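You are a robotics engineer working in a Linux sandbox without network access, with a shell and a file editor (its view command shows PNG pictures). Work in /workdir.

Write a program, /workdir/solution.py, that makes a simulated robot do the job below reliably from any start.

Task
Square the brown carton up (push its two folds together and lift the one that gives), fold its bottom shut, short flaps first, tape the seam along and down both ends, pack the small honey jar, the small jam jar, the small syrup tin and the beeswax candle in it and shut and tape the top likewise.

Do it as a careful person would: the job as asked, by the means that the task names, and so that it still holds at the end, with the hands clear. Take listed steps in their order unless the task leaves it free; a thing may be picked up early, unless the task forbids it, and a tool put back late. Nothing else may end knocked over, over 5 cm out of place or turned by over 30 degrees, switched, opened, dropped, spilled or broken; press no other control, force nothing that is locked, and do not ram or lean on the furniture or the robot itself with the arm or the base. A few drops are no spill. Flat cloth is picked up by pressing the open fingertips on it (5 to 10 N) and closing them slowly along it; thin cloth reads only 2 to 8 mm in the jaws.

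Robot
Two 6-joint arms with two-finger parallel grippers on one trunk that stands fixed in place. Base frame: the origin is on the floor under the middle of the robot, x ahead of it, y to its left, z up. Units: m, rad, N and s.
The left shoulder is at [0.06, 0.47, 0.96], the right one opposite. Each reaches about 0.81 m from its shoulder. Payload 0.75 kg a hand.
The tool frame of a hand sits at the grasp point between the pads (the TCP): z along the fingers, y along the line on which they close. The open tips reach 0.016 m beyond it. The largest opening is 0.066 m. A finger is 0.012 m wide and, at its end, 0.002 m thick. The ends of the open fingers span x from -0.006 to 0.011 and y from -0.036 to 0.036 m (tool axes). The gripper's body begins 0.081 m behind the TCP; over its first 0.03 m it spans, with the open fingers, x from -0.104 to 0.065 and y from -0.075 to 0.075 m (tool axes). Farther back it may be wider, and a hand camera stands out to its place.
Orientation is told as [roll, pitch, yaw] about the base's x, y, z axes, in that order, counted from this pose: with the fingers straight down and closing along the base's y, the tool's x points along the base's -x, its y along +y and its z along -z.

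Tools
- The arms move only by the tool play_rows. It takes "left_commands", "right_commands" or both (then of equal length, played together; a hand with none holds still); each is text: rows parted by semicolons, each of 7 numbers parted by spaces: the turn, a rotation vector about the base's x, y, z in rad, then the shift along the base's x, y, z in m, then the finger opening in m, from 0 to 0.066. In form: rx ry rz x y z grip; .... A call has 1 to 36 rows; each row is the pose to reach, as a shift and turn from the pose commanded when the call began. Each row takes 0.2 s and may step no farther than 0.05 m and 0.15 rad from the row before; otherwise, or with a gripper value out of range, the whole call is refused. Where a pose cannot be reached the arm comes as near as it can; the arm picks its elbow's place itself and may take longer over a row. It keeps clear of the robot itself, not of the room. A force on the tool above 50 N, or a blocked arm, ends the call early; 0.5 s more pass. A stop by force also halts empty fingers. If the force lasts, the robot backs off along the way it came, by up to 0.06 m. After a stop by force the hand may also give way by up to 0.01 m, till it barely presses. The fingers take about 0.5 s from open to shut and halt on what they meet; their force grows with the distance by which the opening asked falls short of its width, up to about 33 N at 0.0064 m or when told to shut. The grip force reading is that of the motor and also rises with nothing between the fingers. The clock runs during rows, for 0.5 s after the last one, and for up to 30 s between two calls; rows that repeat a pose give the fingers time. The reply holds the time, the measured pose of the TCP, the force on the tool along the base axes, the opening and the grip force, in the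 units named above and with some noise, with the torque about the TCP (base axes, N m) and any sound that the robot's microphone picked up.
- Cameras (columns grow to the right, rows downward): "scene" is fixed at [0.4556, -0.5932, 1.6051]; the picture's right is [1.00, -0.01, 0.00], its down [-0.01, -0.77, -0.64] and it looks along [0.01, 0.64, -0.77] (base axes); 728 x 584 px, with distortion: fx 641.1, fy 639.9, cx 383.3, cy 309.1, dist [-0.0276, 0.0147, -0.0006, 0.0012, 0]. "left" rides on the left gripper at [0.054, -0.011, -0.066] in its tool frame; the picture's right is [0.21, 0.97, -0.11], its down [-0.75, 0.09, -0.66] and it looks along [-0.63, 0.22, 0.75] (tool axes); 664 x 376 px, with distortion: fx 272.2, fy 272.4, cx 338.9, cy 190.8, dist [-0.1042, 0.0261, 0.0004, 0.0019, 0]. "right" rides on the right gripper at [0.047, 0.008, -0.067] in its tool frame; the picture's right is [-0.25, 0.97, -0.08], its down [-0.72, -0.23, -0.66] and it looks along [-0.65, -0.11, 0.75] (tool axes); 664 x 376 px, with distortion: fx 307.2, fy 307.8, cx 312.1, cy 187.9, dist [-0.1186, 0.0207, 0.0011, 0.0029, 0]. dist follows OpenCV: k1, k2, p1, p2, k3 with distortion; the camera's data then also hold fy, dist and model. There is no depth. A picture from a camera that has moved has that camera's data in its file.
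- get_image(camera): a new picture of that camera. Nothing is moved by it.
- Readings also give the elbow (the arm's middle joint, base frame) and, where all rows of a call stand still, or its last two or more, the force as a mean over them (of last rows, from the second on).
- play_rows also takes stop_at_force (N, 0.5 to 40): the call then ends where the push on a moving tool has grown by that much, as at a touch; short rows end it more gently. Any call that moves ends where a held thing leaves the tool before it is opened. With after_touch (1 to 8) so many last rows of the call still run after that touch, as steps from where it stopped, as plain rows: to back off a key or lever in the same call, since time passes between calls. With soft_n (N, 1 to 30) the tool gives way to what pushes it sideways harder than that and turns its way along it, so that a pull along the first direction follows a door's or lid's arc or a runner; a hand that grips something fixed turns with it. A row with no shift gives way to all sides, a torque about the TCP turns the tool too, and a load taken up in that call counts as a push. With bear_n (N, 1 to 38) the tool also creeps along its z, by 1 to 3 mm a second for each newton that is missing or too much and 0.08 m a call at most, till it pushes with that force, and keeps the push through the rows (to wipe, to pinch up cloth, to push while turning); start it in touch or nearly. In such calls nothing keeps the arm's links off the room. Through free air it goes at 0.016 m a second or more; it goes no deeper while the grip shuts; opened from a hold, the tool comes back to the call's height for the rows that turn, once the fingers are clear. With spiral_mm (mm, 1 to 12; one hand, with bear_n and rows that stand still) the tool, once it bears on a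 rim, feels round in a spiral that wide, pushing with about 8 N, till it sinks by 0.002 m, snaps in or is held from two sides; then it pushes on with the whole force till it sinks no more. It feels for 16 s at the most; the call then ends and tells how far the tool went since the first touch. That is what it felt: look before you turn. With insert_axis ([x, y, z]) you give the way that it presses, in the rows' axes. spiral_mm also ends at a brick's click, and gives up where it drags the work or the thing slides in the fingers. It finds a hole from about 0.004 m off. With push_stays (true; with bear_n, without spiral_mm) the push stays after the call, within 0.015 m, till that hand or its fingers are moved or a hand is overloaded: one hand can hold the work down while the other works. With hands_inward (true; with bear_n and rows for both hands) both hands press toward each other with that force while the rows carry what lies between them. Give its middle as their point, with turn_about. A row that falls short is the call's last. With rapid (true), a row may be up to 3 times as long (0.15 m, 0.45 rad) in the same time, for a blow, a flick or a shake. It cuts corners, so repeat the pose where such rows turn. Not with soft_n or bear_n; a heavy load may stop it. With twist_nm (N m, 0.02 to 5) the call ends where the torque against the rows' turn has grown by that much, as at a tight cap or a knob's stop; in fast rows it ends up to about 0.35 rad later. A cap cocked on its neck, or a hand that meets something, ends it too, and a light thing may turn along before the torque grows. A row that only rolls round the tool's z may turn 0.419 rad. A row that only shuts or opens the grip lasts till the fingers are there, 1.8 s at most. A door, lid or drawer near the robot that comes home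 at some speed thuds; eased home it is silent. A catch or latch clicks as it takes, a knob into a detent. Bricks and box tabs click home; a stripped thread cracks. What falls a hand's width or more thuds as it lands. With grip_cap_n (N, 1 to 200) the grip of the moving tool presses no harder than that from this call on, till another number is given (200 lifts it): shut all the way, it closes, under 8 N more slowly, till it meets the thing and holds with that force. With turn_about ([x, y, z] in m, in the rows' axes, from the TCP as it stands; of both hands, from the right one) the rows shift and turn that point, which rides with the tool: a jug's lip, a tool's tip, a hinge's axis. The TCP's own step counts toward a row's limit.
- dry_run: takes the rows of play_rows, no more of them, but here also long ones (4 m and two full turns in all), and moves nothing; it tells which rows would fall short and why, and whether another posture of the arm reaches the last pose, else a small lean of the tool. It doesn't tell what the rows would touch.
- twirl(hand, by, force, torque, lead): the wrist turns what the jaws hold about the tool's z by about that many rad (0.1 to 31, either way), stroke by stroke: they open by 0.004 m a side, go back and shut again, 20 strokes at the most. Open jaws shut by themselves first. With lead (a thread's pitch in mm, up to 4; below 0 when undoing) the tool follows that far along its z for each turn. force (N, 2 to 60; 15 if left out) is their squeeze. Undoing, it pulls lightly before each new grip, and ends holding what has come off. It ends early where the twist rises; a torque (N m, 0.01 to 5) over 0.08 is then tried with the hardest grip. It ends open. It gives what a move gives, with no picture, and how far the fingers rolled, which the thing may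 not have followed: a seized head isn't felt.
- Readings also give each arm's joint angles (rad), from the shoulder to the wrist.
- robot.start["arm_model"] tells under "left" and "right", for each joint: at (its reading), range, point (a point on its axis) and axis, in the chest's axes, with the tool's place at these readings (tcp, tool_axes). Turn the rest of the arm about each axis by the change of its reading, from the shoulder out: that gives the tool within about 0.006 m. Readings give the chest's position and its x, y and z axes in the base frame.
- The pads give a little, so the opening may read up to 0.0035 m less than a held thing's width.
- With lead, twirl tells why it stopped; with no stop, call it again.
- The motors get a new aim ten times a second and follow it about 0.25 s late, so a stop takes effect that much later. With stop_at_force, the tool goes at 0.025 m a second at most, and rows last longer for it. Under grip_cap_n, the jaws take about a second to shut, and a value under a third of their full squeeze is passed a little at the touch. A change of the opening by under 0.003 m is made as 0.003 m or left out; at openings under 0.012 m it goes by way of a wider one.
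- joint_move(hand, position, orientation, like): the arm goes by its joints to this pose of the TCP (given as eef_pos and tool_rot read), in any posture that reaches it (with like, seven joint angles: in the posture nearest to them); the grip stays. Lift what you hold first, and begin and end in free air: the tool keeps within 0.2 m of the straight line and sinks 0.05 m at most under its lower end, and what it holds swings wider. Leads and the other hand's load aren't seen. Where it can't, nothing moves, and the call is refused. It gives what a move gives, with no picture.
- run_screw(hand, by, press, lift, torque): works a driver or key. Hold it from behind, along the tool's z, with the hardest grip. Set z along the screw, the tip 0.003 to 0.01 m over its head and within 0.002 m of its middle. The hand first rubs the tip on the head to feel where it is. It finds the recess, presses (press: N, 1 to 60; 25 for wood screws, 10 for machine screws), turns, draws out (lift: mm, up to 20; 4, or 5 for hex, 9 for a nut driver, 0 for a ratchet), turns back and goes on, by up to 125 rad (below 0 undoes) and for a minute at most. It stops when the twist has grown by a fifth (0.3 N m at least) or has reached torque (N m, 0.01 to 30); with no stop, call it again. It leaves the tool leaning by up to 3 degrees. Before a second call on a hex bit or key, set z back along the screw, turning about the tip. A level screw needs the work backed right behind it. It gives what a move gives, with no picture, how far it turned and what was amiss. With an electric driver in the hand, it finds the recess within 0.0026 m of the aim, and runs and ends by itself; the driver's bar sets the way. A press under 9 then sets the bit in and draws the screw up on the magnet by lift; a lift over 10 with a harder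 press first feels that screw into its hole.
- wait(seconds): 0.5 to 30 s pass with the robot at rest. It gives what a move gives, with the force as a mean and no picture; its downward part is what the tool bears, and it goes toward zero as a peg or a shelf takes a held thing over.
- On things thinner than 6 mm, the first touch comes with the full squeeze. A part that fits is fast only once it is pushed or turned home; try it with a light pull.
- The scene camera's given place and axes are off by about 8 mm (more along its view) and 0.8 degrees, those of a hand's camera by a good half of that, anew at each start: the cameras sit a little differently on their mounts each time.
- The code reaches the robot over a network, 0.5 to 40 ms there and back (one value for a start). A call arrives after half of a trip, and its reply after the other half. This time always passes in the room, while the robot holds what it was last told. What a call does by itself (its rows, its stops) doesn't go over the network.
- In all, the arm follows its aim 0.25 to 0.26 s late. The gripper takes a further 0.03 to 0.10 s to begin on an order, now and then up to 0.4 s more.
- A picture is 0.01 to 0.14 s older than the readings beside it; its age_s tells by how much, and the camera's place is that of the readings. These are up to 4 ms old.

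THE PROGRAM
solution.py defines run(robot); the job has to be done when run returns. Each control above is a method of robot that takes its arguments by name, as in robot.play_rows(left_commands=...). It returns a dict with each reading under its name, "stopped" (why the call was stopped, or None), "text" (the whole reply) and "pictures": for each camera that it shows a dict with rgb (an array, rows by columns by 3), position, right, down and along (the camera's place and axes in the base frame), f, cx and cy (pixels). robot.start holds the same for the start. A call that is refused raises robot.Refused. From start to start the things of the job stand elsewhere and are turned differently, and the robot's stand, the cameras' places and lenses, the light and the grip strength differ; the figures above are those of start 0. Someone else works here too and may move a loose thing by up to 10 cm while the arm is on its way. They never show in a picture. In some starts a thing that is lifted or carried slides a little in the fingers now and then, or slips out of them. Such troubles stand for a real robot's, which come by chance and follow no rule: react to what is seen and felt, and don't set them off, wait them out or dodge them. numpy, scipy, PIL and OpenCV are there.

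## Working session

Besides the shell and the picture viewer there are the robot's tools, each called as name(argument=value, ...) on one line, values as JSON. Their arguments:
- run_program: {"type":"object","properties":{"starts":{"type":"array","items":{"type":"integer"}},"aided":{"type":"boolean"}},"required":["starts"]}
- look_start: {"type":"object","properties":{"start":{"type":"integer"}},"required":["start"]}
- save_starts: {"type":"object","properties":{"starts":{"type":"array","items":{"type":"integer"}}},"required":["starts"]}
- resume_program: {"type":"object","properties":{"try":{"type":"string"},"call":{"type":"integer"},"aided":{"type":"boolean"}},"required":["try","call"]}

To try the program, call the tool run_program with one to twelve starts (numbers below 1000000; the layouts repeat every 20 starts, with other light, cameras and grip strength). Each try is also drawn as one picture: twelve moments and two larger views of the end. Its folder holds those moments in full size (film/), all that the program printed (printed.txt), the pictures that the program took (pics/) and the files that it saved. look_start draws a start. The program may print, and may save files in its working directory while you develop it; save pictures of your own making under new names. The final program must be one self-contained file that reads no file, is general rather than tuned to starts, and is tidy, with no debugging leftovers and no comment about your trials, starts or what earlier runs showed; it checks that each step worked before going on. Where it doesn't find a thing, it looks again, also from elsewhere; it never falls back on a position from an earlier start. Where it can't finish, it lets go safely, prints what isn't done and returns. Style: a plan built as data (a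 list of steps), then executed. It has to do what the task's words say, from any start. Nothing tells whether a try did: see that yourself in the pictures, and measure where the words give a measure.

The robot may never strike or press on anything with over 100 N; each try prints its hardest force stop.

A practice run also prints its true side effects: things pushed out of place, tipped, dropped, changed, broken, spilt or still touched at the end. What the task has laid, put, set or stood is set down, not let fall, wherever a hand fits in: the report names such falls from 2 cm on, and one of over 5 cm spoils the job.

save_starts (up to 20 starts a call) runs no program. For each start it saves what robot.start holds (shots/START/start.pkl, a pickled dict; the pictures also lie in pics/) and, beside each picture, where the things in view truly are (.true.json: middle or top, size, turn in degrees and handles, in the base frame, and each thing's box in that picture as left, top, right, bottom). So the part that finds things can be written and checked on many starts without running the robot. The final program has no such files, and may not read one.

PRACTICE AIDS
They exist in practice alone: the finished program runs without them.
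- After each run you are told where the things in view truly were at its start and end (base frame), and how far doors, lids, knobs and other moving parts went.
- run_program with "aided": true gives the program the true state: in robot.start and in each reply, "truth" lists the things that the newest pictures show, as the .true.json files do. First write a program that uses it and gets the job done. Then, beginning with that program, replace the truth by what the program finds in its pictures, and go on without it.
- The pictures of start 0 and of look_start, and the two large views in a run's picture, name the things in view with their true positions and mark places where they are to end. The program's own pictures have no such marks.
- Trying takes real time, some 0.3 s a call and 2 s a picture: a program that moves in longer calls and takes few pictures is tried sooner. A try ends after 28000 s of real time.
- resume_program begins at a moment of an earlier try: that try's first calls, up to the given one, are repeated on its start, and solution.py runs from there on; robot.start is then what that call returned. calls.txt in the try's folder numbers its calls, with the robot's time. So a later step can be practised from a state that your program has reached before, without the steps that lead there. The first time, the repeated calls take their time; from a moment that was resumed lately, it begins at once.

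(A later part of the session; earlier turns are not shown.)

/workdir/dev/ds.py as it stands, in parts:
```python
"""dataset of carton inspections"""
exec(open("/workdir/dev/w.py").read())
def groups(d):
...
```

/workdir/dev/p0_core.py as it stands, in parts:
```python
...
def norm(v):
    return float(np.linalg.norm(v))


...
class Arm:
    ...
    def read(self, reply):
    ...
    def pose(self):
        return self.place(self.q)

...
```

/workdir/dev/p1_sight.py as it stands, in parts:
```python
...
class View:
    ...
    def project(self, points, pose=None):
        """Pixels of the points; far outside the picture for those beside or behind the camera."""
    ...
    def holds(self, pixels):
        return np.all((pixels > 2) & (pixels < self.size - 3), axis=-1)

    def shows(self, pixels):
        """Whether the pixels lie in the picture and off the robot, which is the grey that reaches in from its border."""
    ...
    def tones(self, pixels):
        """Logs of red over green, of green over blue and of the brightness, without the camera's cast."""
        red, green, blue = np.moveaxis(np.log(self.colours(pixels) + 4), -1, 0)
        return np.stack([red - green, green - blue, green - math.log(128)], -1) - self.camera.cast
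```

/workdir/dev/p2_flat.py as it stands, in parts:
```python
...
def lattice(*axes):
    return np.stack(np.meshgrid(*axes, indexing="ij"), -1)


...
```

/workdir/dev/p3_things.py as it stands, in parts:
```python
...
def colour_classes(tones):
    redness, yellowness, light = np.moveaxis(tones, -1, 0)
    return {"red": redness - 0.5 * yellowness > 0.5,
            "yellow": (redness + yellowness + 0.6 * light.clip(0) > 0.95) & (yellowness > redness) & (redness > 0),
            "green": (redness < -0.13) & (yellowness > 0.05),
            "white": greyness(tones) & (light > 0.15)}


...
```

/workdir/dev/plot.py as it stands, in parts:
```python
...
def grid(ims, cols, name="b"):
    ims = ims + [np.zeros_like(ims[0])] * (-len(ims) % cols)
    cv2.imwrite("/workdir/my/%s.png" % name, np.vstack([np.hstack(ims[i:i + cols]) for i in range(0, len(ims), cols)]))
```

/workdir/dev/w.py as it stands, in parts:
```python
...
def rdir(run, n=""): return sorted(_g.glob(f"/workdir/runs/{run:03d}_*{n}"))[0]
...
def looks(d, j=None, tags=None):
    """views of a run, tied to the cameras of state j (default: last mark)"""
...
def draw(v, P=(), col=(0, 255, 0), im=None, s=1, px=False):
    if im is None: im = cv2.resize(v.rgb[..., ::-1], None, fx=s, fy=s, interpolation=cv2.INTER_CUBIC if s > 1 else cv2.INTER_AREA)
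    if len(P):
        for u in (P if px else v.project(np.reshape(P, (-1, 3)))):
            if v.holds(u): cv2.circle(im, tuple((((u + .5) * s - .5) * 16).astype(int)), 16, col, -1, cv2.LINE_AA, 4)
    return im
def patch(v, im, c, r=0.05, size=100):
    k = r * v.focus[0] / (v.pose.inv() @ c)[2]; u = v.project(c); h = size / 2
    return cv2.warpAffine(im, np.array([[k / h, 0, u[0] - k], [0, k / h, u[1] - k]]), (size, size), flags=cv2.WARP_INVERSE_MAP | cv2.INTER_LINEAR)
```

run_program(starts=[302,303,304,309,310,311], aided=true)

```text
start 302: the program ran to its end; ended at 523 s after 236 calls; force stops 0; side effects: none; picture: runs/097_start302/film.png
truly, at the start (base frame, m): small honey jar middle [0.533, 0.169, 0.765], turned -66.0 degrees; brown carton inside top [0.365, 0.039, 0.819], turned -103.0 degrees; small jam jar middle [0.449, -0.395, 0.762], turned 15.0 degrees; small syrup tin middle [0.36, 0.229, 0.766], turned 24.0 degrees; beeswax candle middle [0.287, -0.338, 0.759], turned -17.0 degrees; brown carton left bottom flap middle [0.329, 0.083, 0.739], turned to 0.0 degrees (shut 90.0, open 0.0); brown carton left wall middle [0.417, 0.063, 0.739], turned to 2.0 degrees (shut 90.0, open 0.0); brown carton front bottom flap middle [0.317, 0.05, 0.732], turned to 0.0 degrees (shut 90.0, open 0.0); brown carton left top flap middle [0.504, 0.042, 0.739], turned to 0.0 degrees (shut 90.0, open 0.0); brown carton back wall middle [0.37, -0.137, 0.742], turned to 178.0 degrees (shut 90.0, open 0.0); brown carton front top flap middle [0.5, 0.007, 0.732], turned to 0.0 degrees (shut 90.0, open 0.0); brown carton back bottom flap middle [0.279, -0.116, 0.742], turned to 0.0 degrees (shut 90.0, open 0.0); brown carton right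 wall middle [0.362, -0.171, 0.735], turned to 2.0 degrees (shut 90.0, open 0.0); brown carton right bottom flap middle [0.274, -0.151, 0.735], turned to -0.0 degrees (shut 90.0, open 0.0); brown carton back top flap middle [0.461, -0.158, 0.742], turned to 0.0 degrees (shut 90.0, open 0.0); brown carton right top flap middle [0.449, -0.192, 0.735], turned to -0.0 degrees (shut 90.0, open 0.0)
truly, at the end (base frame, m): brown carton middle [0.198, 0.224, 0.861], turned -79.0 degrees; small honey jar middle [0.595, 0.194, 0.765], turned -66.0 degrees; brown carton inside top [0.281, 0.241, 0.91], turned -79.0 degrees; small jam jar middle [0.449, -0.395, 0.762], turned 15.0 degrees; beeswax candle middle [0.287, -0.338, 0.759], turned -17.0 degrees; brown carton back bottom flap middle [0.325, 0.246, 0.917], turned to 89.9 degrees (shut 90.0, open 0.0); brown carton front bottom flap middle [0.238, 0.233, 0.914], turned to 89.9 degrees (shut 90.0, open 0.0); brown carton back wall middle [0.369, 0.254, 0.869], turned to 91.5 degrees (shut 90.0, open 0.0); brown carton right bottom flap middle [0.298, 0.162, 0.913], turned to 89.7 degrees (shut 90.0, open 0.0); red tape gun middle [0.374, -0.534, 0.76], turned -55.0 degrees; brown carton front top flap middle [0.202, 0.224, 0.768], turned to -0.0 degrees (shut 90.0, open 0.0); brown carton right wall middle [0.308, 0.119, 0.867], turned to 88.5 degrees (shut 90.0, open 0.0)
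truly, parts that move: brown carton left bottom flap turns from 90 (shut) to 0 (open) degrees: 0 at the start, 0 to 143.2 on the way, 89.7 at the end; brown carton left wall turns from 90 (shut) to 0 (open) degrees: 2 at the start, 2 to 104.2 on the way, 88.5 at the end; brown carton front bottom flap turns from 90 (shut) to 0 (open) degrees: 0 at the start, 0 to 90.3 on the way, 89.9 at the end; brown carton left top flap turns from 90 (shut) to 0 (open) degrees: 0 at the start, 0 to 0.1 on the way, 0.1 at the end; brown carton back wall turns from 90 (shut) to 0 (open) degrees: 178 at the start, 75.8 to 178 on the way, 91.5 at the end; brown carton front top flap turns from 90 (shut) to 0 (open) degrees: 0 at the start, -0.2 to 1.6 on the way, -0 at the end; brown carton back bottom flap turns from 90 (shut) to 0 (open) degrees: 0 at the start, -1.1 to 90.3 on the way, 89.9 at the end; brown carton right wall turns from 90 (shut) to 0 (open) degrees: 2 at the start, 2 to 104.2 on the way, 88.5 at the end
Could not tape the bottom: the carton is not to be seen as it should be
Could not tape the bottom: the carton is not to be seen as it should be
Could not tape the bottom: the carton is not to be seen as it should be
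NOT DONE tape

start 303: the program ran to its end; ended at 1069 s after 559 calls; force stops 0; side effects: none; picture: runs/097_start303/film.png
truly, at the start (base frame, m): brown carton middle [0.443, 0.155, 0.739], turned -91.0 degrees; small honey jar middle [0.548, -0.183, 0.772], turned 129.0 degrees; brown carton inside top [0.398, 0.155, 0.826], turned -91.0 degrees; small jam jar middle [0.333, 0.387, 0.769], turned -74.0 degrees; small syrup tin middle [0.559, 0.342, 0.773], turned 150.0 degrees; beeswax candle middle [0.485, -0.194, 0.767], turned 71.0 degrees; brown carton back bottom flap middle [0.346, -0.014, 0.749], turned to 0.0 degrees (shut 90.0, open 0.0); brown carton right bottom flap middle [0.35, -0.049, 0.742], turned to -0.0 degrees (shut 90.0, open 0.0); brown carton back wall middle [0.44, -0.015, 0.749], turned to 178.0 degrees (shut 90.0, open 0.0); brown carton right wall middle [0.44, -0.051, 0.742], turned to 2.0 degrees (shut 90.0, open 0.0); brown carton back top flap middle [0.534, -0.017, 0.749], turned to 0.0 degrees (shut 90.0, open 0.0); brown carton right top flap middle [0.53, -0.052, 0.742], turned to -0.0 degrees (shut 90.0, open 0.0); brown carton front bottom flap middle [0.349, 0.156, 0.739], turned to 0.0 degrees (shut 90.0, open 0.0); brown carton left bottom flap middle [0.354, 0.191, 0.746], turned to 0.0 degrees (shut 90.0, open 0.0); brown carton left wall middle [0.443, 0.19, 0.746], turned to 2.0 degrees (shut 90.0, open 0.0); brown carton left top flap middle [0.533, 0.188, 0.746], turned to 0.0 degrees (shut 90.0, open 0.0)
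truly, at the end (base frame, m): brown carton middle [0.483, -0.004, 0.79], turned -54.0 degrees; small honey jar middle [0.496, -0.097, 0.779], turned 58.0 degrees; small jam jar middle [0.422, -0.117, 0.776], turned -4.0 degrees; small syrup tin middle [0.439, -0.03, 0.777], turned -130.0 degrees; brown carton back top flap middle [0.371, -0.092, 0.871], turned to 45.9 degrees (shut 90.0, open 0.0); brown carton right top flap middle [0.459, -0.122, 0.838], turned to 88.8 degrees (shut 90.0, open 0.0); brown carton back wall middle [0.346, -0.11, 0.79], turned to 92.3 degrees (shut 90.0, open 0.0); red tape gun middle [0.559, -0.307, 0.767], turned 37.0 degrees; brown carton right wall middle [0.485, -0.156, 0.79], turned to 87.7 degrees (shut 90.0, open 0.0)
truly, parts that move: brown carton back bottom flap turns from 90 (shut) to 0 (open) degrees: 0 at the start, -1.6 to 90.3 on the way, 90 at the end; brown carton right bottom flap turns from 90 (shut) to 0 (open) degrees: -0 at the start, -0 to 100.1 on the way, 89.7 at the end; brown carton back wall turns from 90 (shut) to 0 (open) degrees: 178 at the start, 84.4 to 178 on the way, 92.3 at the end; brown carton right wall turns from 90 (shut) to 0 (open) degrees: 2 at the start, 2 to 95.6 on the way, 87.7 at the end; brown carton back top flap turns from 90 (shut) to 0 (open) degrees: 0 at the start, -9.2 to 90.3 on the way, 45.9 at the end; brown carton right top flap turns from 90 (shut) to 0 (open) degrees: -0 at the start, -0 to 98.8 on the way, 88.8 at the end; brown carton front bottom flap turns from 90 (shut) to 0 (open) degrees: 0 at the start, -0.4 to 90.3 on the way, 90 at the end; brown carton left bottom flap turns from 90 (shut) to 0 (open) degrees: 0 at the start, 0 to 139.1 on the way, 89.7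 at the end
Could not pack the jam jar: the fingers do not get hold of the jam jar
Could not tape the top: the carton does not stay at its workplace
Could not tape the top: the carton does not stay at its workplace
Could not tape the top: the carton does not stay at its workplace
NOT DONE tape:top

start 304: the program ran to its end; ended at 564 s after 249 calls; force stops 0; side effects: none; picture: runs/097_start304/film.png
truly, at the start (base frame, m): brown carton middle [0.47, 0.139, 0.745], turned -92.0 degrees; small honey jar middle [0.519, -0.234, 0.778], turned -9.0 degrees; brown carton inside top [0.426, 0.141, 0.832], turned -92.0 degrees; small jam jar middle [0.287, 0.295, 0.775], turned -81.0 degrees; small syrup tin middle [0.471, 0.38, 0.779], turned 126.0 degrees; beeswax candle middle [0.35, -0.257, 0.773], turned 48.0 degrees; brown carton back bottom flap middle [0.37, -0.027, 0.755], turned to 0.0 degrees (shut 90.0, open 0.0); brown carton back wall middle [0.464, -0.031, 0.755], turned to 178.0 degrees (shut 90.0, open 0.0); brown carton back top flap middle [0.557, -0.034, 0.755], turned to 0.0 degrees (shut 90.0, open 0.0); brown carton front bottom flap middle [0.376, 0.143, 0.745], turned to 0.0 degrees (shut 90.0, open 0.0); brown carton left bottom flap middle [0.382, 0.178, 0.752], turned to 0.0 degrees (shut 90.0, open 0.0); brown carton left wall middle [0.472, 0.174, 0.752], turned to 2.0 degrees (shut 90.0, open 0.0); brown carton front top flap middle [0.564, 0.135, 0.745], turned to 0.0 degrees (shut 90.0, open 0.0); brown carton left top flap middle [0.561, 0.171, 0.752], turned to 0.0 degrees (shut 90.0, open 0.0); red tape gun middle [0.482, -0.413, 0.773], turned 15.0 degrees
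truly, at the end (base frame, m): brown carton middle [0.19, 0.203, 0.876], turned -83.0 degrees; small honey jar middle [0.585, -0.289, 0.778], turned -9.0 degrees; brown carton inside top [0.275, 0.214, 0.923], turned -83.0 degrees; small jam jar middle [0.275, 0.364, 0.775], turned -81.0 degrees; small syrup tin middle [0.391, 0.446, 0.779], turned 126.0 degrees; beeswax candle middle [0.342, -0.381, 0.773], turned 48.0 degrees; brown carton left bottom flap middle [0.265, 0.292, 0.927], turned to 87.6 degrees (shut 90.0, open 0.0); brown carton left wall middle [0.261, 0.335, 0.878], turned to 89.8 degrees (shut 90.0, open 0.0); brown carton back bottom flap middle [0.326, 0.22, 0.957], turned to 52.0 degrees (shut 90.0, open 0.0); brown carton front bottom flap middle [0.222, 0.207, 0.953], turned to 53.0 degrees (shut 90.0, open 0.0); brown carton left top flap middle [0.263, 0.334, 0.788], turned to 1.4 degrees (shut 90.0, open 0.0); brown carton back wall middle [0.362, 0.225, 0.88], turned to 90.2 degrees (shut 90.0, open 0.0); brown carton right bottom flap middle [0.285, 0.136, 0.927], turned to 87.5 degrees (shut 90.0, open 0.0); brown carton back top flap middle [0.364, 0.225, 0.786], turned to 0.6 degrees (shut 90.0, open 0.0); brown carton front top flap middle [0.192, 0.203, 0.782], turned to -0.1 degrees (shut 90.0, open 0.0); red tape gun middle [0.49, -0.401, 0.773], turned 21.0 degrees
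truly, parts that move: brown carton back bottom flap turns from 90 (shut) to 0 (open) degrees: 0 at the start, -1.5 to 90.3 on the way, 52 at the end; brown carton back wall turns from 90 (shut) to 0 (open) degrees: 178 at the start, 80.4 to 178 on the way, 90.2 at the end; brown carton back top flap turns from 90 (shut) to 0 (open) degrees: 0 at the start, -0.7 to 1.5 on the way, 0.6 at the end; brown carton front bottom flap turns from 90 (shut) to 0 (open) degrees: 0 at the start, -0.9 to 90.3 on the way, 53 at the end; brown carton left bottom flap turns from 90 (shut) to 0 (open) degrees: 0 at the start, 0 to 137.8 on the way, 87.6 at the end; brown carton left wall turns from 90 (shut) to 0 (open) degrees: 2 at the start, 2 to 99.6 on the way, 89.8 at the end; brown carton front top flap turns from 90 (shut) to 0 (open) degrees: 0 at the start, -0.2 to 1.4 on the way, -0.1 at the end; brown carton left top flap turns from 90 (shut) to 0 (open) degrees: 0 at the start, 0 to 1.5 on the way, 1.4 at the end
Could not tape the bottom: the carton is not to be seen as it should be
Could not tape the bottom: the carton is not to be seen as it should be
Could not tape the bottom: the carton is not to be seen as it should be
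NOT DONE tape

start 309: the program ran to its end; ended at 948 s after 445 calls; force stops 0; side effects: none; picture: runs/097_start309/film.png
truly, at the start (base frame, m): brown carton middle [0.429, 0.01, 0.743], turned -112.0 degrees; small honey jar middle [0.387, 0.233, 0.775], turned -74.0 degrees; brown carton inside top [0.387, 0.027, 0.829], turned -112.0 degrees; small jam jar middle [0.466, 0.24, 0.772], turned -72.0 degrees; small syrup tin middle [0.367, -0.34, 0.776], turned -41.0 degrees; beeswax candle middle [0.488, -0.382, 0.771], turned 66.0 degrees; brown carton back wall middle [0.364, -0.147, 0.752], turned to 178.0 degrees (shut 90.0, open 0.0); brown carton back top flap middle [0.451, -0.183, 0.752], turned to 0.0 degrees (shut 90.0, open 0.0); brown carton back bottom flap middle [0.277, -0.111, 0.752], turned to 0.0 degrees (shut 90.0, open 0.0); brown carton left bottom flap middle [0.359, 0.077, 0.749], turned to 0.0 degrees (shut 90.0, open 0.0); brown carton front bottom flap middle [0.342, 0.046, 0.743], turned to 0.0 degrees (shut 90.0, open 0.0); brown carton left wall middle [0.442, 0.042, 0.749], turned to 2.0 degrees (shut 90.0, open 0.0); brown carton front top flap middle [0.515, -0.026, 0.743], turned to 0.0 degrees (shut 90.0, open 0.0); brown carton left top flap middle [0.525, 0.008, 0.749], turned to 0.0 degrees (shut 90.0, open 0.0); carton leaflet middle [0.723, -0.074, 0.873], turned -105.0 degrees; red tape gun middle [0.483, -0.531, 0.77], turned -55.0 degrees
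truly, at the end (base frame, m): brown carton middle [0.47, -0.006, 0.793], turned -48.0 degrees; red tape gun middle [0.471, -0.506, 0.77], turned -41.0 degrees; brown carton back wall middle [0.345, -0.127, 0.793], turned to 92.3 degrees (shut 90.0, open 0.0); brown carton back top flap middle [0.377, -0.098, 0.844], turned to 90.2 degrees (shut 90.0, open 0.0); brown carton right top flap middle [0.459, -0.126, 0.84], turned to 90.0 degrees (shut 90.0, open 0.0); brown carton right wall middle [0.489, -0.157, 0.793], turned to 87.7 degrees (shut 90.0, open 0.0)
truly, parts that move: brown carton back wall turns from 90 (shut) to 0 (open) degrees: 178 at the start, 84.4 to 178 on the way, 92.3 at the end; brown carton back top flap turns from 90 (shut) to 0 (open) degrees: 0 at the start, -8.7 to 90.3 on the way, 90.2 at the end; brown carton back bottom flap turns from 90 (shut) to 0 (open) degrees: 0 at the start, -1.7 to 90.3 on the way, 90 at the end; brown carton left bottom flap turns from 90 (shut) to 0 (open) degrees: 0 at the start, 0 to 140.6 on the way, 89.7 at the end; brown carton front bottom flap turns from 90 (shut) to 0 (open) degrees: 0 at the start, -0.4 to 90.3 on the way, 90 at the end; brown carton left wall turns from 90 (shut) to 0 (open) degrees: 2 at the start, 2 to 95.6 on the way, 87.7 at the end; brown carton front top flap turns from 90 (shut) to 0 (open) degrees: 0 at the start, -9.4 to 90.3 on the way, 90.3 at the end; brown carton left top flap turns from 90 (shut) to 0 (open) degrees: 0 at the start, 0 to 148.5 on the way, 90 at the end
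reached clear

start 310: the program ran to its end; ended at 407 s after 202 calls; force stops 0; side effects: gift tape gun is still touched; picture: runs/097_start310/film.png
truly, at the start (base frame, m): small honey jar middle [0.551, -0.329, 0.773], turned -87.0 degrees; brown carton inside top [0.389, 0.01, 0.827], turned -101.0 degrees; small jam jar middle [0.328, 0.307, 0.77], turned -108.0 degrees; small syrup tin middle [0.553, 0.255, 0.774], turned 112.0 degrees; beeswax candle middle [0.384, -0.319, 0.768], turned -48.0 degrees; brown carton back bottom flap middle [0.307, -0.147, 0.75], turned to 0.0 degrees (shut 90.0, open 0.0); brown carton right bottom flap middle [0.303, -0.182, 0.744], turned to -0.0 degrees (shut 90.0, open 0.0); brown carton back wall middle [0.399, -0.165, 0.75], turned to 178.0 degrees (shut 90.0, open 0.0); brown carton left bottom flap middle [0.351, 0.054, 0.747], turned to 0.0 degrees (shut 90.0, open 0.0); brown carton front bottom flap middle [0.34, 0.02, 0.741], turned to 0.0 degrees (shut 90.0, open 0.0); brown carton left wall middle [0.439, 0.036, 0.747], turned to 2.0 degrees (shut 90.0, open 0.0); brown carton back top flap middle [0.491, -0.184, 0.75], turned to 0.0 degrees (shut 90.0, open 0.0); brown carton right top flap middle [0.48, -0.217, 0.744], turned to -0.0 degrees (shut 90.0, open 0.0); brown carton left top flap middle [0.527, 0.018, 0.747], turned to 0.0 degrees (shut 90.0, open 0.0); brown carton front top flap middle [0.524, -0.017, 0.741], turned to 0.0 degrees (shut 90.0, open 0.0)
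truly, at the end (base frame, m): brown carton middle [0.34, -0.12, 0.875], turned -49.0 degrees; brown carton inside top [0.406, -0.063, 0.92], turned -49.0 degrees; small jam jar middle [0.3, 0.36, 0.77], turned -108.0 degrees; small syrup tin middle [0.553, 0.255, 0.774], turned 112.0 degrees; beeswax candle middle [0.295, -0.347, 0.768], turned -48.0 degrees; red tape gun middle [0.57, -0.512, 1.061], turned -100.0 degrees; brown carton right wall middle [0.487, -0.158, 0.875], turned to 88.1 degrees (shut 90.0, open 0.0); brown carton right bottom flap middle [0.46, -0.124, 0.922], turned to 90.0 degrees (shut 90.0, open 0.0); brown carton left wall middle [0.329, 0.028, 0.875], turned to 88.1 degrees (shut 90.0, open 0.0)
truly, parts that move: brown carton back bottom flap turns from 90 (shut) to 0 (open) degrees: 0 at the start, -1.8 to 90.3 on the way, 90.3 at the end; brown carton right bottom flap turns from 90 (shut) to 0 (open) degrees: -0 at the start, -0 to 97.6 on the way, 90 at the end; brown carton back wall turns from 90 (shut) to 0 (open) degrees: 178 at the start, 83.9 to 178 on the way, 91.9 at the end; brown carton left bottom flap turns from 90 (shut) to 0 (open) degrees: 0 at the start, 0 to 142.4 on the way, 90.2 at the end; brown carton front bottom flap turns from 90 (shut) to 0 (open) degrees: 0 at the start, -0.8 to 90.3 on the way, 90.2 at the end; brown carton left wall turns from 90 (shut) to 0 (open) degrees: 2 at the start, 2 to 96.1 on the way, 88.1 at the end; brown carton back top flap turns from 90 (shut) to 0 (open) degrees: 0 at the start, -2.8 to 4.9 on the way, 2.2 at the end; brown carton right top flap turns from 90 (shut) to 0 (open) degrees: -0 at the start, -0 to -0 on the way, -0 at the end
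Could not tape the bottom: the right arm does not reach [ 0.326 -0.476  0.922] (joints [-0.04 -0.21  2.22  0.03  1.15  3.02])
Could not take the hands clear: the right arm does not reach [ 0.326 -0.476  0.922] (joints [-0.04 -0.21  2.22  0.03  1.15  3.02])
Could not take the hands clear: the right arm does not reach [ 0.326 -0.476  0.922] (joints [-0.04 -0.21  2.22  0.03  1.15  3.02])
Could not take the hands clear: the right arm does not reach [ 0.326 -0.476  0.922] (joints [-0.04 -0.21  2.22  0.03  1.15  3.02])
NOT DONE tape

start 311: the program ran to its end; ended at 901 s after 500 calls; force stops 0; side effects: none; picture: runs/097_start311/film.png
truly, at the start (base frame, m): brown carton middle [0.381, -0.037, 0.746], turned -85.0 degrees; small honey jar middle [0.366, -0.356, 0.779], turned -151.0 degrees; brown carton inside top [0.337, -0.04, 0.833], turned -85.0 degrees; small jam jar middle [0.637, -0.384, 0.776], turned 58.0 degrees; small syrup tin middle [0.475, 0.291, 0.78], turned 8.0 degrees; beeswax candle middle [0.436, 0.157, 0.773], turned 2.0 degrees; brown carton left wall middle [0.378, -0.002, 0.753], turned to 2.0 degrees (shut 90.0, open 0.0); brown carton left bottom flap middle [0.289, -0.009, 0.753], turned to 0.0 degrees (shut 90.0, open 0.0); brown carton back wall middle [0.395, -0.206, 0.756], turned to 178.0 degrees (shut 90.0, open 0.0); brown carton front bottom flap middle [0.288, -0.044, 0.746], turned to 0.0 degrees (shut 90.0, open 0.0); brown carton left top flap middle [0.468, 0.006, 0.753], turned to 0.0 degrees (shut 90.0, open 0.0); brown carton back top flap middle [0.488, -0.198, 0.756], turned to 0.0 degrees (shut 90.0, open 0.0); brown carton back bottom flap middle [0.301, -0.214, 0.756], turned to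 0.0 degrees (shut 90.0, open 0.0); brown carton front top flap middle [0.475, -0.029, 0.746], turned to 0.0 degrees (shut 90.0, open 0.0); red tape gun middle [0.387, -0.531, 0.774], turned -10.0 degrees; carton leaflet middle [0.73, -0.112, 0.877], turned -106.0 degrees
truly, at the end (base frame, m): brown carton middle [0.492, -0.05, 0.797], turned -88.0 degrees; small honey jar middle [0.439, -0.125, 0.786], turned 91.0 degrees; brown carton inside top [0.405, -0.053, 0.752], turned -88.0 degrees; small jam jar middle [0.637, -0.384, 0.776], turned 58.0 degrees; small syrup tin middle [0.494, 0.332, 0.78], turned 7.0 degrees; beeswax candle middle [0.542, 0.257, 0.773], turned 2.0 degrees; red tape gun middle [0.379, -0.516, 0.774], turned 7.0 degrees; brown carton right top flap middle [0.409, -0.177, 0.887], turned to 0.1 degrees (shut 90.0, open 0.0); brown carton right wall middle [0.409, -0.177, 0.797], turned to 87.9 degrees (shut 90.0, open 0.0); brown carton back top flap middle [0.313, -0.061, 0.89], turned to -8.0 degrees (shut 90.0, open 0.0); brown carton left top flap middle [0.401, 0.066, 0.887], turned to -0.0 degrees (shut 90.0, open 0.0); brown carton right bottom flap middle [0.406, -0.134, 0.75], turned to 89.9 degrees (shut 90.0, open 0.0)
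truly, parts that move: brown carton left wall turns from 90 (shut) to 0 (open) degrees: 2 at the start, 2 to 96.6 on the way, 87.9 at the end; brown carton left bottom flap turns from 90 (shut) to 0 (open) degrees: 0 at the start, 0 to 135.4 on the way, 89.9 at the end; brown carton back wall turns from 90 (shut) to 0 (open) degrees: 178 at the start, 83.4 to 178 on the way, 92.1 at the end; brown carton front bottom flap turns from 90 (shut) to 0 (open) degrees: 0 at the start, -1.5 to 90.3 on the way, 90.2 at the end; brown carton left top flap turns from 90 (shut) to 0 (open) degrees: 0 at the start, 0 to 0 on the way, -0 at the end; brown carton back top flap turns from 90 (shut) to 0 (open) degrees: 0 at the start, -8.9 to 3.4 on the way, -8 at the end; brown carton back bottom flap turns from 90 (shut) to 0 (open) degrees: 0 at the start, -1.1 to 90.3 on the way, 90.2 at the end; brown carton front top flap turns from 90 (shut) to 0 (open) degrees: 0 at the start, -8.7 to 1.9 on the way, -8.7 at the end
Could not find the carton, the things and the tape gun: not all things are to be seen
Could not pack the jam jar: the fingers do not get hold of the jam jar
Could not pack the jam jar: the fingers do not get hold of the jam jar
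Could not pack the jam jar: the fingers do not get hold of the jam jar
NOT DONE pack:b:1
```

```bash
cd /workdir/dev; ./nt 97 fold_long 302 304 | grep -v "^TEXT.*heard" | cut -c1-150 | awk '/^roll/{if(n++%4)next}1' | grep -v "^track 0.[0-3]"; grep -h "^track" ../runs/097*/notes.txt | awk '$2>0.48 && $2<0.6'
```

```text
== 097_start302
MARK fold_long call 139 t=252.1
pinch 0.0024 R(42,-93,85) e(1,0,0) F(-8,-5,2) kb=52 fb=46 lb=89 lw=88 rb=89
dragged L(56,224,214) e(3,0,-2) F(-2,-10,4) R(41,-94,84) e(0,-1,0) F(-13,6,1) kb=53 fb=46 lb=89 lw=88 rb=89 | (2,1,0) yaw0 sh-2/-2
track 0.82 moved2 (0,1,0) yaw0 sh-3/-2 fl(54,85,45,87)/(53,89,46,89)
MARK aslant call 148 t=271.9
again 2 True ta1.00/62(1,-1,1)
picked tape gun right w0.022 score 1.00 31.9
MARK gun call 158 t=296.5
track 0.82 moved1 (0,0,0) yaw0 sh-3/-2 fl(53,86,45,88)/(53,89,46,89)
sagged (6,31,93) F(-10,-4,-7) true(93,31,108) slip(1,4,-24)(26,0) carton(0,0,0) g0
nudged L(41,25,191) e(6,0,-1) F(3,-1,4) R(22,64,334) e(0,1,2) F(-10,-4,-7) kb=53 fb=46 lb=89 lw=88 rb=89 | (0,0,0) yaw0 sh-3/-2
straight (6,32,92) F(-11,-3,-7) true(0,30,92) slip(1,3,2)(-2,-1) carton(0,0,0) g0
settled L(33,26,191) e(5,-1,-7) F(2,0,-7) R(21,65,334) e(0,2,2) F(-11,-3,-7) kb=53 fb=46 lb=89 lw=88 rb=89 | (0,0,0) yaw0 sh-3/-2
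held L(0,24,56) e(-7,-18,56) F(-2,-10,29) R(24,-343,125) e(2,-1,6) F(-6,4,-1) kb=90 fb=90 lb=90 lw=88 rb=90 | (-2,-4,0) yaw-0 sh-3/-2
MARK start call 171 t=328.1
roll (5,-130,-38) F(10,-11,-9) true(-3,-137,-40) slip(0,2,3)(-1,0) carton(2,4,0) g0
roll (9,-110,33) F(11,-4,-6) true(-1,-120,32) slip(1,4,3)(-2,1) carton(2,5,0) g0
roll (8,149,-3) F(2,2,0) true(-28,-168,-6) slip(13,3,-2)(2,0) carton(104,282,0) g-0
again L(36,1,-7) e(0,0,-2) F(-1,-2,3) R(23,303,159) e(1,1,4) F(1,2,0) kb=90 fb=90 lb=90 lw=88 rb=90 | (12,-300,0) yaw23 sh-3/-1
roll (8,113,-20) F(2,1,0) true(-15,-203,-23) slip(13,2,-1)(1,0) carton(104,282,0) g-0
MARK laid call 190 t=385.5
put tape gun (-2,0,-1)
TROUBLE tape the bottom the carton is not to be seen as it should be [1888, 1592]
TROUBLE tape the bottom the carton is not to be seen as it should be [1879, 1676, 1592]
TROUBLE tape the bottom the carton is not to be seen as it should be [1879, 1676, 1592]
== 097_start304
MARK fold_long call 152 t=278.4
pinch 0.0024 R(41,-92,84) e(0,1,0) F(-7,-4,0) kb=53 fb=46 lb=89 lw=88 rb=89
dragged L(44,208,213) e(-1,0,-3) F(-2,-11,4) R(40,-93,85) e(0,0,0) F(-13,5,2) kb=54 fb=46 lb=89 lw=88 rb=89 | (1,3,0) yaw-0 sh-2/-2
track 0.80 moved2 (0,1,0) yaw-1 sh-2/-2 fl(53,87,45,88)/(53,89,46,89)
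MARK aslant call 161 t=298.4
again 2 True ta0.77/43(5,-1,1)
picked tape gun right w0.022 score 0.77 32.9
MARK gun call 172 t=330.6
track 0.80 moved1 (0,0,0) yaw-1 sh-2/-2 fl(52,87,45,89)/(53,89,46,89)
sagged (7,30,95) F(-9,-3,-7) true(62,20,96) slip(7,7,-17)(15,1) carton(0,0,0) g0
nudged L(41,24,192) e(5,-1,-1) F(4,0,4) R(24,63,337) e(1,0,5) F(-12,-3,-7) kb=53 fb=46 lb=89 lw=88 rb=89 | (0,0,0) yaw-1 sh-2/-2
straight (7,31,95) F(-12,-3,-6) true(5,23,92) slip(6,6,-1)(-2,0) carton(0,0,0) g0
settled L(38,25,193) e(7,-1,-1) F(2,9,-2) R(24,64,338) e(1,1,5) F(-12,-3,-6) kb=53 fb=46 lb=89 lw=88 rb=89 | (0,0,0) yaw-1 sh-2/-2
held L(-2,24,55) e(-8,-18,57) F(-5,-22,32) R(23,-343,121) e(0,0,2) F(1,-2,1) kb=90 fb=90 lb=90 lw=88 rb=90 | (-4,-3,0) yaw-1 sh-2/-2
MARK start call 183 t=360.8
roll (3,-131,-37) F(9,-12,-8) true(-8,-137,-47) slip(4,6,2)(-2,1) carton(4,4,0) g0
roll (-1,-123,-5) F(0,-1,-2) true(-13,-137,-11) slip(5,5,1)(-2,2) carton(4,4,0) g0
again L(36,1,-9) e(-1,2,-4) F(1,-2,4) R(24,298,161) e(2,1,7) F(4,2,1) kb=52 fb=58 lb=88 lw=90 rb=88 | (52,-282,0) yaw29 sh-2/-1
roll (7,130,-3) F(11,13,-6) true(18,-178,-6) slip(22,5,-5)(3,0) carton(90,272,0) g-0
roll (9,114,-30) F(2,2,2) true(26,-191,-34) slip(21,4,-4)(3,0) carton(90,272,0) g-0
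MARK laid call 202 t=418.4
put tape gun (-2,0,-1)
TROUBLE tape the bottom the carton is not to be seen as it should be [1888, 1592]
TROUBLE tape the bottom the carton is not to be seen as it should be [1879, 1676, 1592]
TROUBLE tape the bottom the carton is not to be seen as it should be [1879, 1676, 1592]
track 0.58 moved4 (2,-7,0) yaw-0 sh-16/-17 fl(-3,0,4,0)/(0,0,0,0)
```

```bash
cd /workdir/dev; for s in 302 304; do sed -n '/MARK start/,/MARK laid/p' ../runs/097_start$s/notes.txt | grep "^roll\|heard" | sed 's/TEXT [0-9]* heard[^a-z]*/   /; s/slip//; s/carton/c/' | cut -c1-100 | head -16; echo; done
```

```text
roll (5,-130,-38) F(10,-11,-9) true(-3,-137,-40) (0,2,3)(-1,0) c(2,4,0) g0
   rip
roll (4,-129,-38) F(6,-10,-10) true(-7,-137,-43) (0,3,3)(-2,1) c(2,5,0) g0
roll (5,-129,-22) F(0,-4,-12) true(-4,-136,-25) (0,3,3)(-1,1) c(2,5,0) g0
   rip
roll (5,-129,-5) F(0,-3,-12) true(-5,-137,-9) (0,3,3)(-2,1) c(2,5,0) g0
roll (9,-110,33) F(11,-4,-6) true(-1,-120,32) (1,4,3)(-2,1) c(2,5,0) g0
   rip
roll (-2,-125,-1) F(1,-2,2) true(-11,-136,-2) (1,3,3)(-2,1) c(2,5,0) g0
   rip
roll (-4,-124,-15) F(12,-10,-8) true(-13,-136,-26) (13,2,2)(-1,0) c(2,5,0) g17
   snap
roll (-3,178,-19) F(-9,-7,-5) true(-52,-141,-29) (10,4,-1)(2,0) c(104,282,0) g-0
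roll (8,149,-3) F(2,2,0) true(-28,-168,-6) (13,3,-2)(2,0) c(104,282,0) g-0
roll (7,124,-8) F(12,12,-9) true(-19,-194,-10) (13,3,-2)(1,0) c(104,282,0) g-0
roll (7,118,-6) F(10,9,-10) true(-18,-200,-8) (13,3,-1)(1,0) c(104,282,0) g-0

roll (5,-132,-35) F(9,-11,-9) true(-6,-136,-44) (4,5,2)(-2,1) c(3,3,0) g0
   rip
roll (3,-131,-37) F(9,-12,-8) true(-8,-137,-47) (4,6,2)(-2,1) c(4,4,0) g0
roll (5,-131,-21) F(-1,-3,-11) true(-7,-137,-32) (4,6,2)(-2,1) c(4,4,0) g0
   rip
roll (6,-130,-3) F(-1,-4,-13) true(-4,-137,-15) (4,7,2)(-1,2) c(4,4,0) g0
roll (7,-110,35) F(11,-4,-4) true(-2,-122,28) (5,5,1)(-1,1) c(4,4,0) g0
roll (-1,-123,-5) F(0,-1,-2) true(-13,-137,-11) (5,5,1)(-2,2) c(4,4,0) g0
roll (-6,-119,-13) F(10,-10,-8) true(-16,-135,-33) (22,4,0)(-1,0) c(4,4,0) g15
   snap
roll (0,168,-17) F(-10,-8,-4) true(-15,-143,-35) (19,5,-4)(3,0) c(92,278,0) g-0
roll (9,148,2) F(3,2,1) true(9,-163,-1) (22,6,-5)(3,1) c(91,272,0) g-0
roll (7,130,-3) F(11,13,-6) true(18,-178,-6) (22,5,-5)(3,0) c(90,272,0) g-0
roll (7,129,-2) F(9,12,-6) true(17,-179,-6) (22,5,-4)(3,0) c(90,272,0) g-0
roll (7,128,-1) F(9,13,-5) true(19,-179,-6) (22,4,-5)(3,0) c(90,272,0) g-0
roll (8,118,-16) F(1,1,3) true(25,-186,-21) (22,4,-5)(3,0) c(90,272,0) g-0
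```

```bash
cd /workdir/dev; cat > lat2.py <<'E'
import re, glob, sys
for r in sys.argv[1:]:
  for d in sorted(glob.glob("/workdir/runs/%03d_*" % int(r))):
    rows = []
    for l in open(d + "/notes.txt"):
        m = re.match(r"roll \((.*?)\).*true\((.*?)\)", l)
        if m: rows.append([eval(x) for x in m.groups()])
        if l.startswith("MARK laid") and rows:
            k = next(i for i, r in enumerate(rows) if r[0][2] > 20)
            print(d[-12:], "wall", rows[k - 1][0][1], rows[k - 1][1][1], "over", rows[k][0][1], rows[k][1][1], "land", rows[k + 1][0][1:], rows[k + 1][1][1:], "end", rows[k + 3][0][1], rows[k + 3][1][1], "wall2", rows[-3][0][1], rows[-3][1][1], "z", rows[0][1][2], rows[-2][1][2], "x", *[r[1][0] for r in rows[k - 1:k + 4] + rows[-3:-1]]); rows = []
E
python3 lat2.py 93 96 97; grep -h "^tape" ../runs/097*/notes.txt
```

```text
093_start201 wall -133 -136 over -110 -116 land (-113, 13) (-118, 10) end 117 111 wall2 137 135 z -42 -48 x -6 -3 -6 -7 -5 -6 -7
093_start206 wall -130 -137 over -110 -118 land (-112, 14) (-117, 11) end 122 105 wall2 135 136 z -41 -50 x -11 -8 -13 -16 -11 -12 -13
093_start212 wall -131 -137 over -110 -119 land (-114, 13) (-120, 11) end 121 104 wall2 136 135 z -39 -49 x -4 -3 -7 -11 -3 -9 -11
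093_start213 wall -134 -136 over -110 -116 land (-111, 14) (-117, 10) end 119 112 wall2 141 135 z -42 -45 x -3 -2 -5 -6 -3 -2 -1
093_start218 wall -128 -132 over -110 -113 land (-112, 11) (-116, 11) end 122 107 wall2 138 136 z -35 -47 x -7 -6 -10 -12 -4 -8 -8
096_start213 wall -131 -136 over -111 -119 land (-110, 13) (-117, 11) end 118 109 wall2 142 136 z -42 -44 x -6 2 -1 -2 -3 -1 -1
097_start302 wall -129 -137 over -110 -120 land (-125, -1) (-136, -2) end 178 -141 wall2 113 -203 z -40 -43 x -5 -1 -11 -13 -52 -15 -15
097_start303 wall -131 -136 over -110 -119 land (-113, 15) (-121, 10) end 122 105 wall2 137 134 z -43 -49 x 2 5 0 -2 2 -2 -4
097_start304 wall -130 -137 over -110 -122 land (-123, -5) (-137, -11) end 168 -143 wall2 118 -186 z -44 -34 x -4 -2 -13 -16 -15 25 26
097_start309 wall -134 -137 over -111 -116 land (-113, 13) (-117, 11) end 117 109 wall2 138 136 z -39 -48 x -4 4 1 0 1 -3 -3
097_start309 wall -135 -136 over -110 -115 land (-114, 12) (-117, 11) end 117 111 wall2 138 137 z -42 -49 x -10 6 0 -2 -2 -1 -3
097_start310 wall -138 -136 over -111 -114 land (-112, 14) (-110, 12) end 120 109 wall2 133 136 z -44 -45 x 5 6 3 0 5 2 2
097_start311 wall -129 -137 over -112 -121 land (-114, 14) (-122, 11) end 118 112 wall2 139 136 z -40 -50 x -4 -2 -2 -6 -2 -1 0
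tape ######################### aim 0.0039
tape ######################### aim 0.0048
tape ######################### aim 0.0050
tape ######################### aim 0.0051
```

```bash
cd /workdir/dev; ./nt 97 flare 303 | grep -v "^TEXT.*heard" | cut -c1-150 | sed -n '1,/MARK pack:b/p' | head -30; echo ...; ./nt 97 fold_long:top 303 | cut -c1-150 | head -12;  ./nt 97 pack:a 311 | cut -c1-130 | head -16; grep -h "^flat\|^(" ../runs/097_start311/notes.txt; ./nt 97 laid 310 | head -3;  grep "^roll\|^picked t" ../runs/097_start310/notes.txt | cut -c1-110
```

```text
== 097_start303
MARK flare call 232 t=493.9
pinch 0.0025 L(-95,44,108) e(0,0,1) F(-5,7,3) kb=90 kt=-9 fb=90 ft=-8 lb=90 lw=88 rb=90
dragged L(-96,45,108) e(-1,0,1) F(-7,12,0) R(-122,-102,214) e(0,-2,-1) F(6,8,3) kb=90 kt=-9 fb=90 ft=-8 lb=90 lw=88 rb=90 | (1,2,0) yaw-1 sh0/2
track 0.74 moved3 (0,2,0) yaw0 sh2/2 fl(-9,1,-8,0)/(-8,1,-9,0)
again 2 True ho1.00/60(-1,-3)
picked honey jar right w0.051 score 1.00 24.8
put honey jar (-3,-3,-1)
track 0.74 moved1 (0,2,0) yaw0 sh2/2 fl(-9,2,-8,0)/(-8,1,-9,0)
MARK pack:a:0 call 262 t=558.4
pinch 0.0027 R(-94,-45,108) e(1,2,1) F(-3,-5,4) kb=90 kt=-7 fb=90 ft=-8 lb=90 lw=88 rb=90
dragged L(-113,49,217) e(-1,0,1) F(-5,8,-2) R(-92,-48,107) e(2,-1,0) F(3,7,-3) kb=90 kt=-8 fb=90 ft=-8 lb=90 lw=88 rb=90 | (-6,10,0) yaw3 sh2/2
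track 0.72 moved15 (0,2,0) yaw0 sh2/2 fl(-8,2,-8,0)/(-8,1,-8,0)
again 2 False ja0.42/338(18,-53)
again 3 True ja0.69/51(-2,1)
again 2 False ja0.57/51(-2,1)
again 3 True ja0.71/80(1,-1)
again 2 False ja0.54/80(1,-1)
again 3 True ja0.70/81(1,0)
again 2 False ja0.56/81(1,0)
again 3 True ja0.70/80(1,-1)
again 2 False ja0.55/80(1,-1)
again 3 True ja0.69/85(1,0)
again 2 False ja0.55/85(1,0)
again 3 True ja0.69/84(1,-1)
TROUBLE pack the jam jar the fingers do not get hold of the jam jar [2000, 2178, 1351]
track 0.72 moved0 (0,2,0) yaw0 sh2/2 fl(-9,2,-8,0)/(-8,1,-8,0)
again 2 False ja0.56/84(1,-1)
again 3 True ja0.70/85(1,0)
again 2 False ja0.54/85(1,0)
...
== 097_start303
MARK fold_long:top call 471 t=881.6
pinch 0.0025 R(42,-88,85) e(0,-1,0) F(-9,-7,6) kb=90 kt=46 fb=90 ft=54 lb=90 lt=89 lw=88 rb=90 rt=89
dragged L(43,215,212) e(1,1,-4) F(-2,-12,2) R(43,-88,84) e(1,-1,-1) F(16,-5,-5) kb=90 kt=46 fb=90 ft=56 lb=90 lt=89 lw=88 rb=90 rt=89 | (-13,-4,0) yaw
track 0.80 moved32 (1,1,0) yaw0 sh2/2 fl(53,87,44,87)/(53,89,46,89)
pinch 0.0025 R(42,-87,84) e(1,0,-1) F(-11,0,6) kb=90 kt=46 fb=90 ft=54 lb=90 lt=89 lw=88 rb=90 rt=89
dragged L(35,200,214) e(0,1,-2) F(2,10,-4) R(43,-88,84) e(1,-1,-1) F(13,-6,-4) kb=90 kt=46 fb=90 ft=55 lb=90 lt=89 lw=88 rb=90 rt=89 | (-12,-4,0) yaw8
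track 0.79 moved31 (1,1,0) yaw-0 sh2/2 fl(53,87,44,87)/(53,89,46,89)
pinch 0.0025 R(42,-87,85) e(1,0,0) F(-11,1,5) kb=90 kt=46 fb=90 ft=54 lb=90 lt=89 lw=88 rb=90 rt=89
dragged L(35,200,214) e(0,1,-2) F(1,10,-4) R(42,-88,84) e(1,-1,-1) F(13,-6,-4) kb=90 kt=46 fb=90 ft=55 lb=90 lt=89 lw=88 rb=90 rt=89 | (-12,-4,0) yaw8
TROUBLE tape the top the carton does not stay at its workplace [1879, 1680]
track 0.78 moved31 (1,1,0) yaw-0 sh2/2 fl(53,87,44,87)/(53,89,46,89)
== 097_start311
MARK pack:a:0 call 325 t=636.3
pinch 0.0024 R(-95,-47,107) e(0,1,0) F(-7,-8,1) kb=90 kt=-7 fb=90 ft=-9 lb=90 lw=88 rb=90
dragged L(-113,214,217) e(-1,-3,1) F(-4,6,-2) R(-95,-47,107) e(0,2,0) F(-4,-3,0) kb=90 kt=-8 fb=90 ft=-9 lb=90 lw=88 rb=90 | (0,-5
track 0.68 moved6 (0,-1,0) yaw0 sh2/2 fl(-7,0,-8,0)/(-9,0,-8,0)
again 2 False ja0.50/316(-3,0)
again 3 True ja0.66/130(-2,0)
again 2 False ja0.41/130(-2,0)
again 3 True ja0.66/131(-2,1)
again 2 False ja0.42/131(-2,1)
again 3 True ja0.67/127(-2,1)
again 2 False ja0.43/127(-2,1)
again 3 True ja0.65/134(-2,0)
again 2 False ja0.45/134(-2,0)
again 3 True ja0.66/133(-2,0)
again 2 False ja0.51/133(-2,0)
flat 0.49 1588 0.19
flat 0.51 1606 0.21
(5,0,0) (70,120) True ta0.87/760(0,1,1) ho0.82/336(0,0) ja0.61/316(-3,0) sy1.07/370(1,0,0) ca1.17/289(0,0)
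== 097_start310
MARK laid call 191 t=389.1
TROUBLE tape the bottom the right arm does not reach [ 0.326 -0.476  0.922] (joints [-0.04 -0.21  2.22  0.03  1.15  3.02]) [1884, 1782, 1187, 1170, 223, 246]
picked tape gun right w0.022 score 1.00 20.5
roll (5,-136,-37) F(9,-11,-10) true(2,-137,-44) slip(2,2,0)(-1,2) carton(1,-1,0) g0
roll (6,-137,-30) F(-1,-3,-12) true(4,-137,-36) slip(2,1,0)(0,2) carton(1,-1,0) g2
roll (6,-138,-14) F(0,-3,-12) true(5,-136,-17) slip(2,0,0)(0,0) carton(1,-1,0) g5
roll (8,-111,33) F(12,-3,-4) true(6,-114,29) slip(3,1,0)(0,1) carton(1,0,0) g0
roll (5,-112,14) F(1,-3,9) true(3,-110,12) slip(3,0,0)(0,0) carton(1,-1,0) g0
roll (1,-44,12) F(7,-1,3) true(0,-43,11) slip(1,1,-1)(0,0) carton(1,-1,0) g0
roll (4,120,9) F(-7,-8,3) true(5,109,12) slip(0,3,-2)(0,3) carton(2,-1,0) g-1
roll (7,147,-1) F(2,2,-1) true(7,148,-2) slip(1,0,-2)(0,0) carton(2,-1,0) g-0
roll (7,133,-14) F(12,15,-8) true(9,135,-16) slip(1,-1,-2)(1,-1) carton(2,-1,0) g-2
roll (8,135,-15) F(-4,-3,-8) true(8,135,-14) slip(0,1,-1)(0,0) carton(2,-1,0) g-5
roll (7,134,-14) F(-6,-6,-5) true(7,136,-16) slip(0,-1,-1)(0,0) carton(2,-1,0) g-8
roll (8,133,-11) F(-7,-6,-5) true(9,135,-12) slip(0,0,-2)(0,0) carton(2,-1,0) g-10
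roll (8,134,-13) F(-3,-1,-4) true(7,136,-14) slip(-1,0,-1)(0,0) carton(2,-1,0) g-13
roll (7,134,-16) F(-8,-6,-4) true(5,136,-15) slip(-1,0,-1)(0,0) carton(2,-1,0) g-16
roll (6,133,-25) F(1,4,0) true(2,136,-27) slip(-1,-1,0)(-1,-1) carton(2,-1,0) g-17
roll (5,132,-44) F(2,6,1) true(2,135,-45) slip(-1,-1,0)(-1,0) carton(2,-1,0) g-17
roll (8,219,52) F(1,0,-9) true(8,222,61) slip(-9,0,-1)(0,0) carton(2,-1,0) g-15
```

```bash
cd /workdir/dev; for s in 309 311 303; do grep -B1 "^MARK laid" ../runs/097_start$s/notes.txt | grep roll| cut -c1-110; done; sed -n '/MARK start/,/MARK laid/p' ../runs/097_start310/notes.txt | grep -o "heard.*" | tr '\n' ' '; cat > /tmp/a.py <<'E'
exec(open("/workdir/dev/w.py").read())
ims = []
for s in (303, 311, 309):
    j, V = looks(rdir(97, s), tags=["pack:a:0"]); n = 0
    for v in V:
        t = next(t for k, t in v.T.items() if "jam" in k); c = v.then.M @ np.array(t["centre"])
        if v.holds(v.project(c)) and (norm(v.pose.p - c) < 0.22 or n) and n < 3:
            n += 1; im = draw(v); ims.append(patch(v, im, c, 0.07, 200))
            m = colour_classes(v.tones(lattice(*map(np.arange, v.size))))["red"].T; im[m] = (255, 0, 255); im[~v.shows(lattice(*map(np.arange, v.size))).T] //= 3; ims.append(patch(v, im, c, 0.07, 200))
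grid(ims, 6)
E
python3 /tmp/a.py
```

```text
roll (9,211,55) F(0,1,-9) true(5,210,63) slip(-8,1,0)(0,0) carton(3,2,0) g-12
roll (9,208,55) F(0,1,-11) true(3,208,63) slip(-8,1,1)(-2,0) carton(0,1,0) g-12
roll (9,192,61) F(-1,1,-10) true(3,185,66) slip(-3,6,-1)(-2,-1) carton(3,5,0) g-7
roll (9,200,59) F(-1,0,-9) true(1,198,66) slip(-6,4,5)(-1,0) carton(2,2,0) g-9
heard: rip heard: rip heard: rip, rip heard: rip, rip, rip, rip, rip heard: rip heard: rip heard: rip heard: snap 
```

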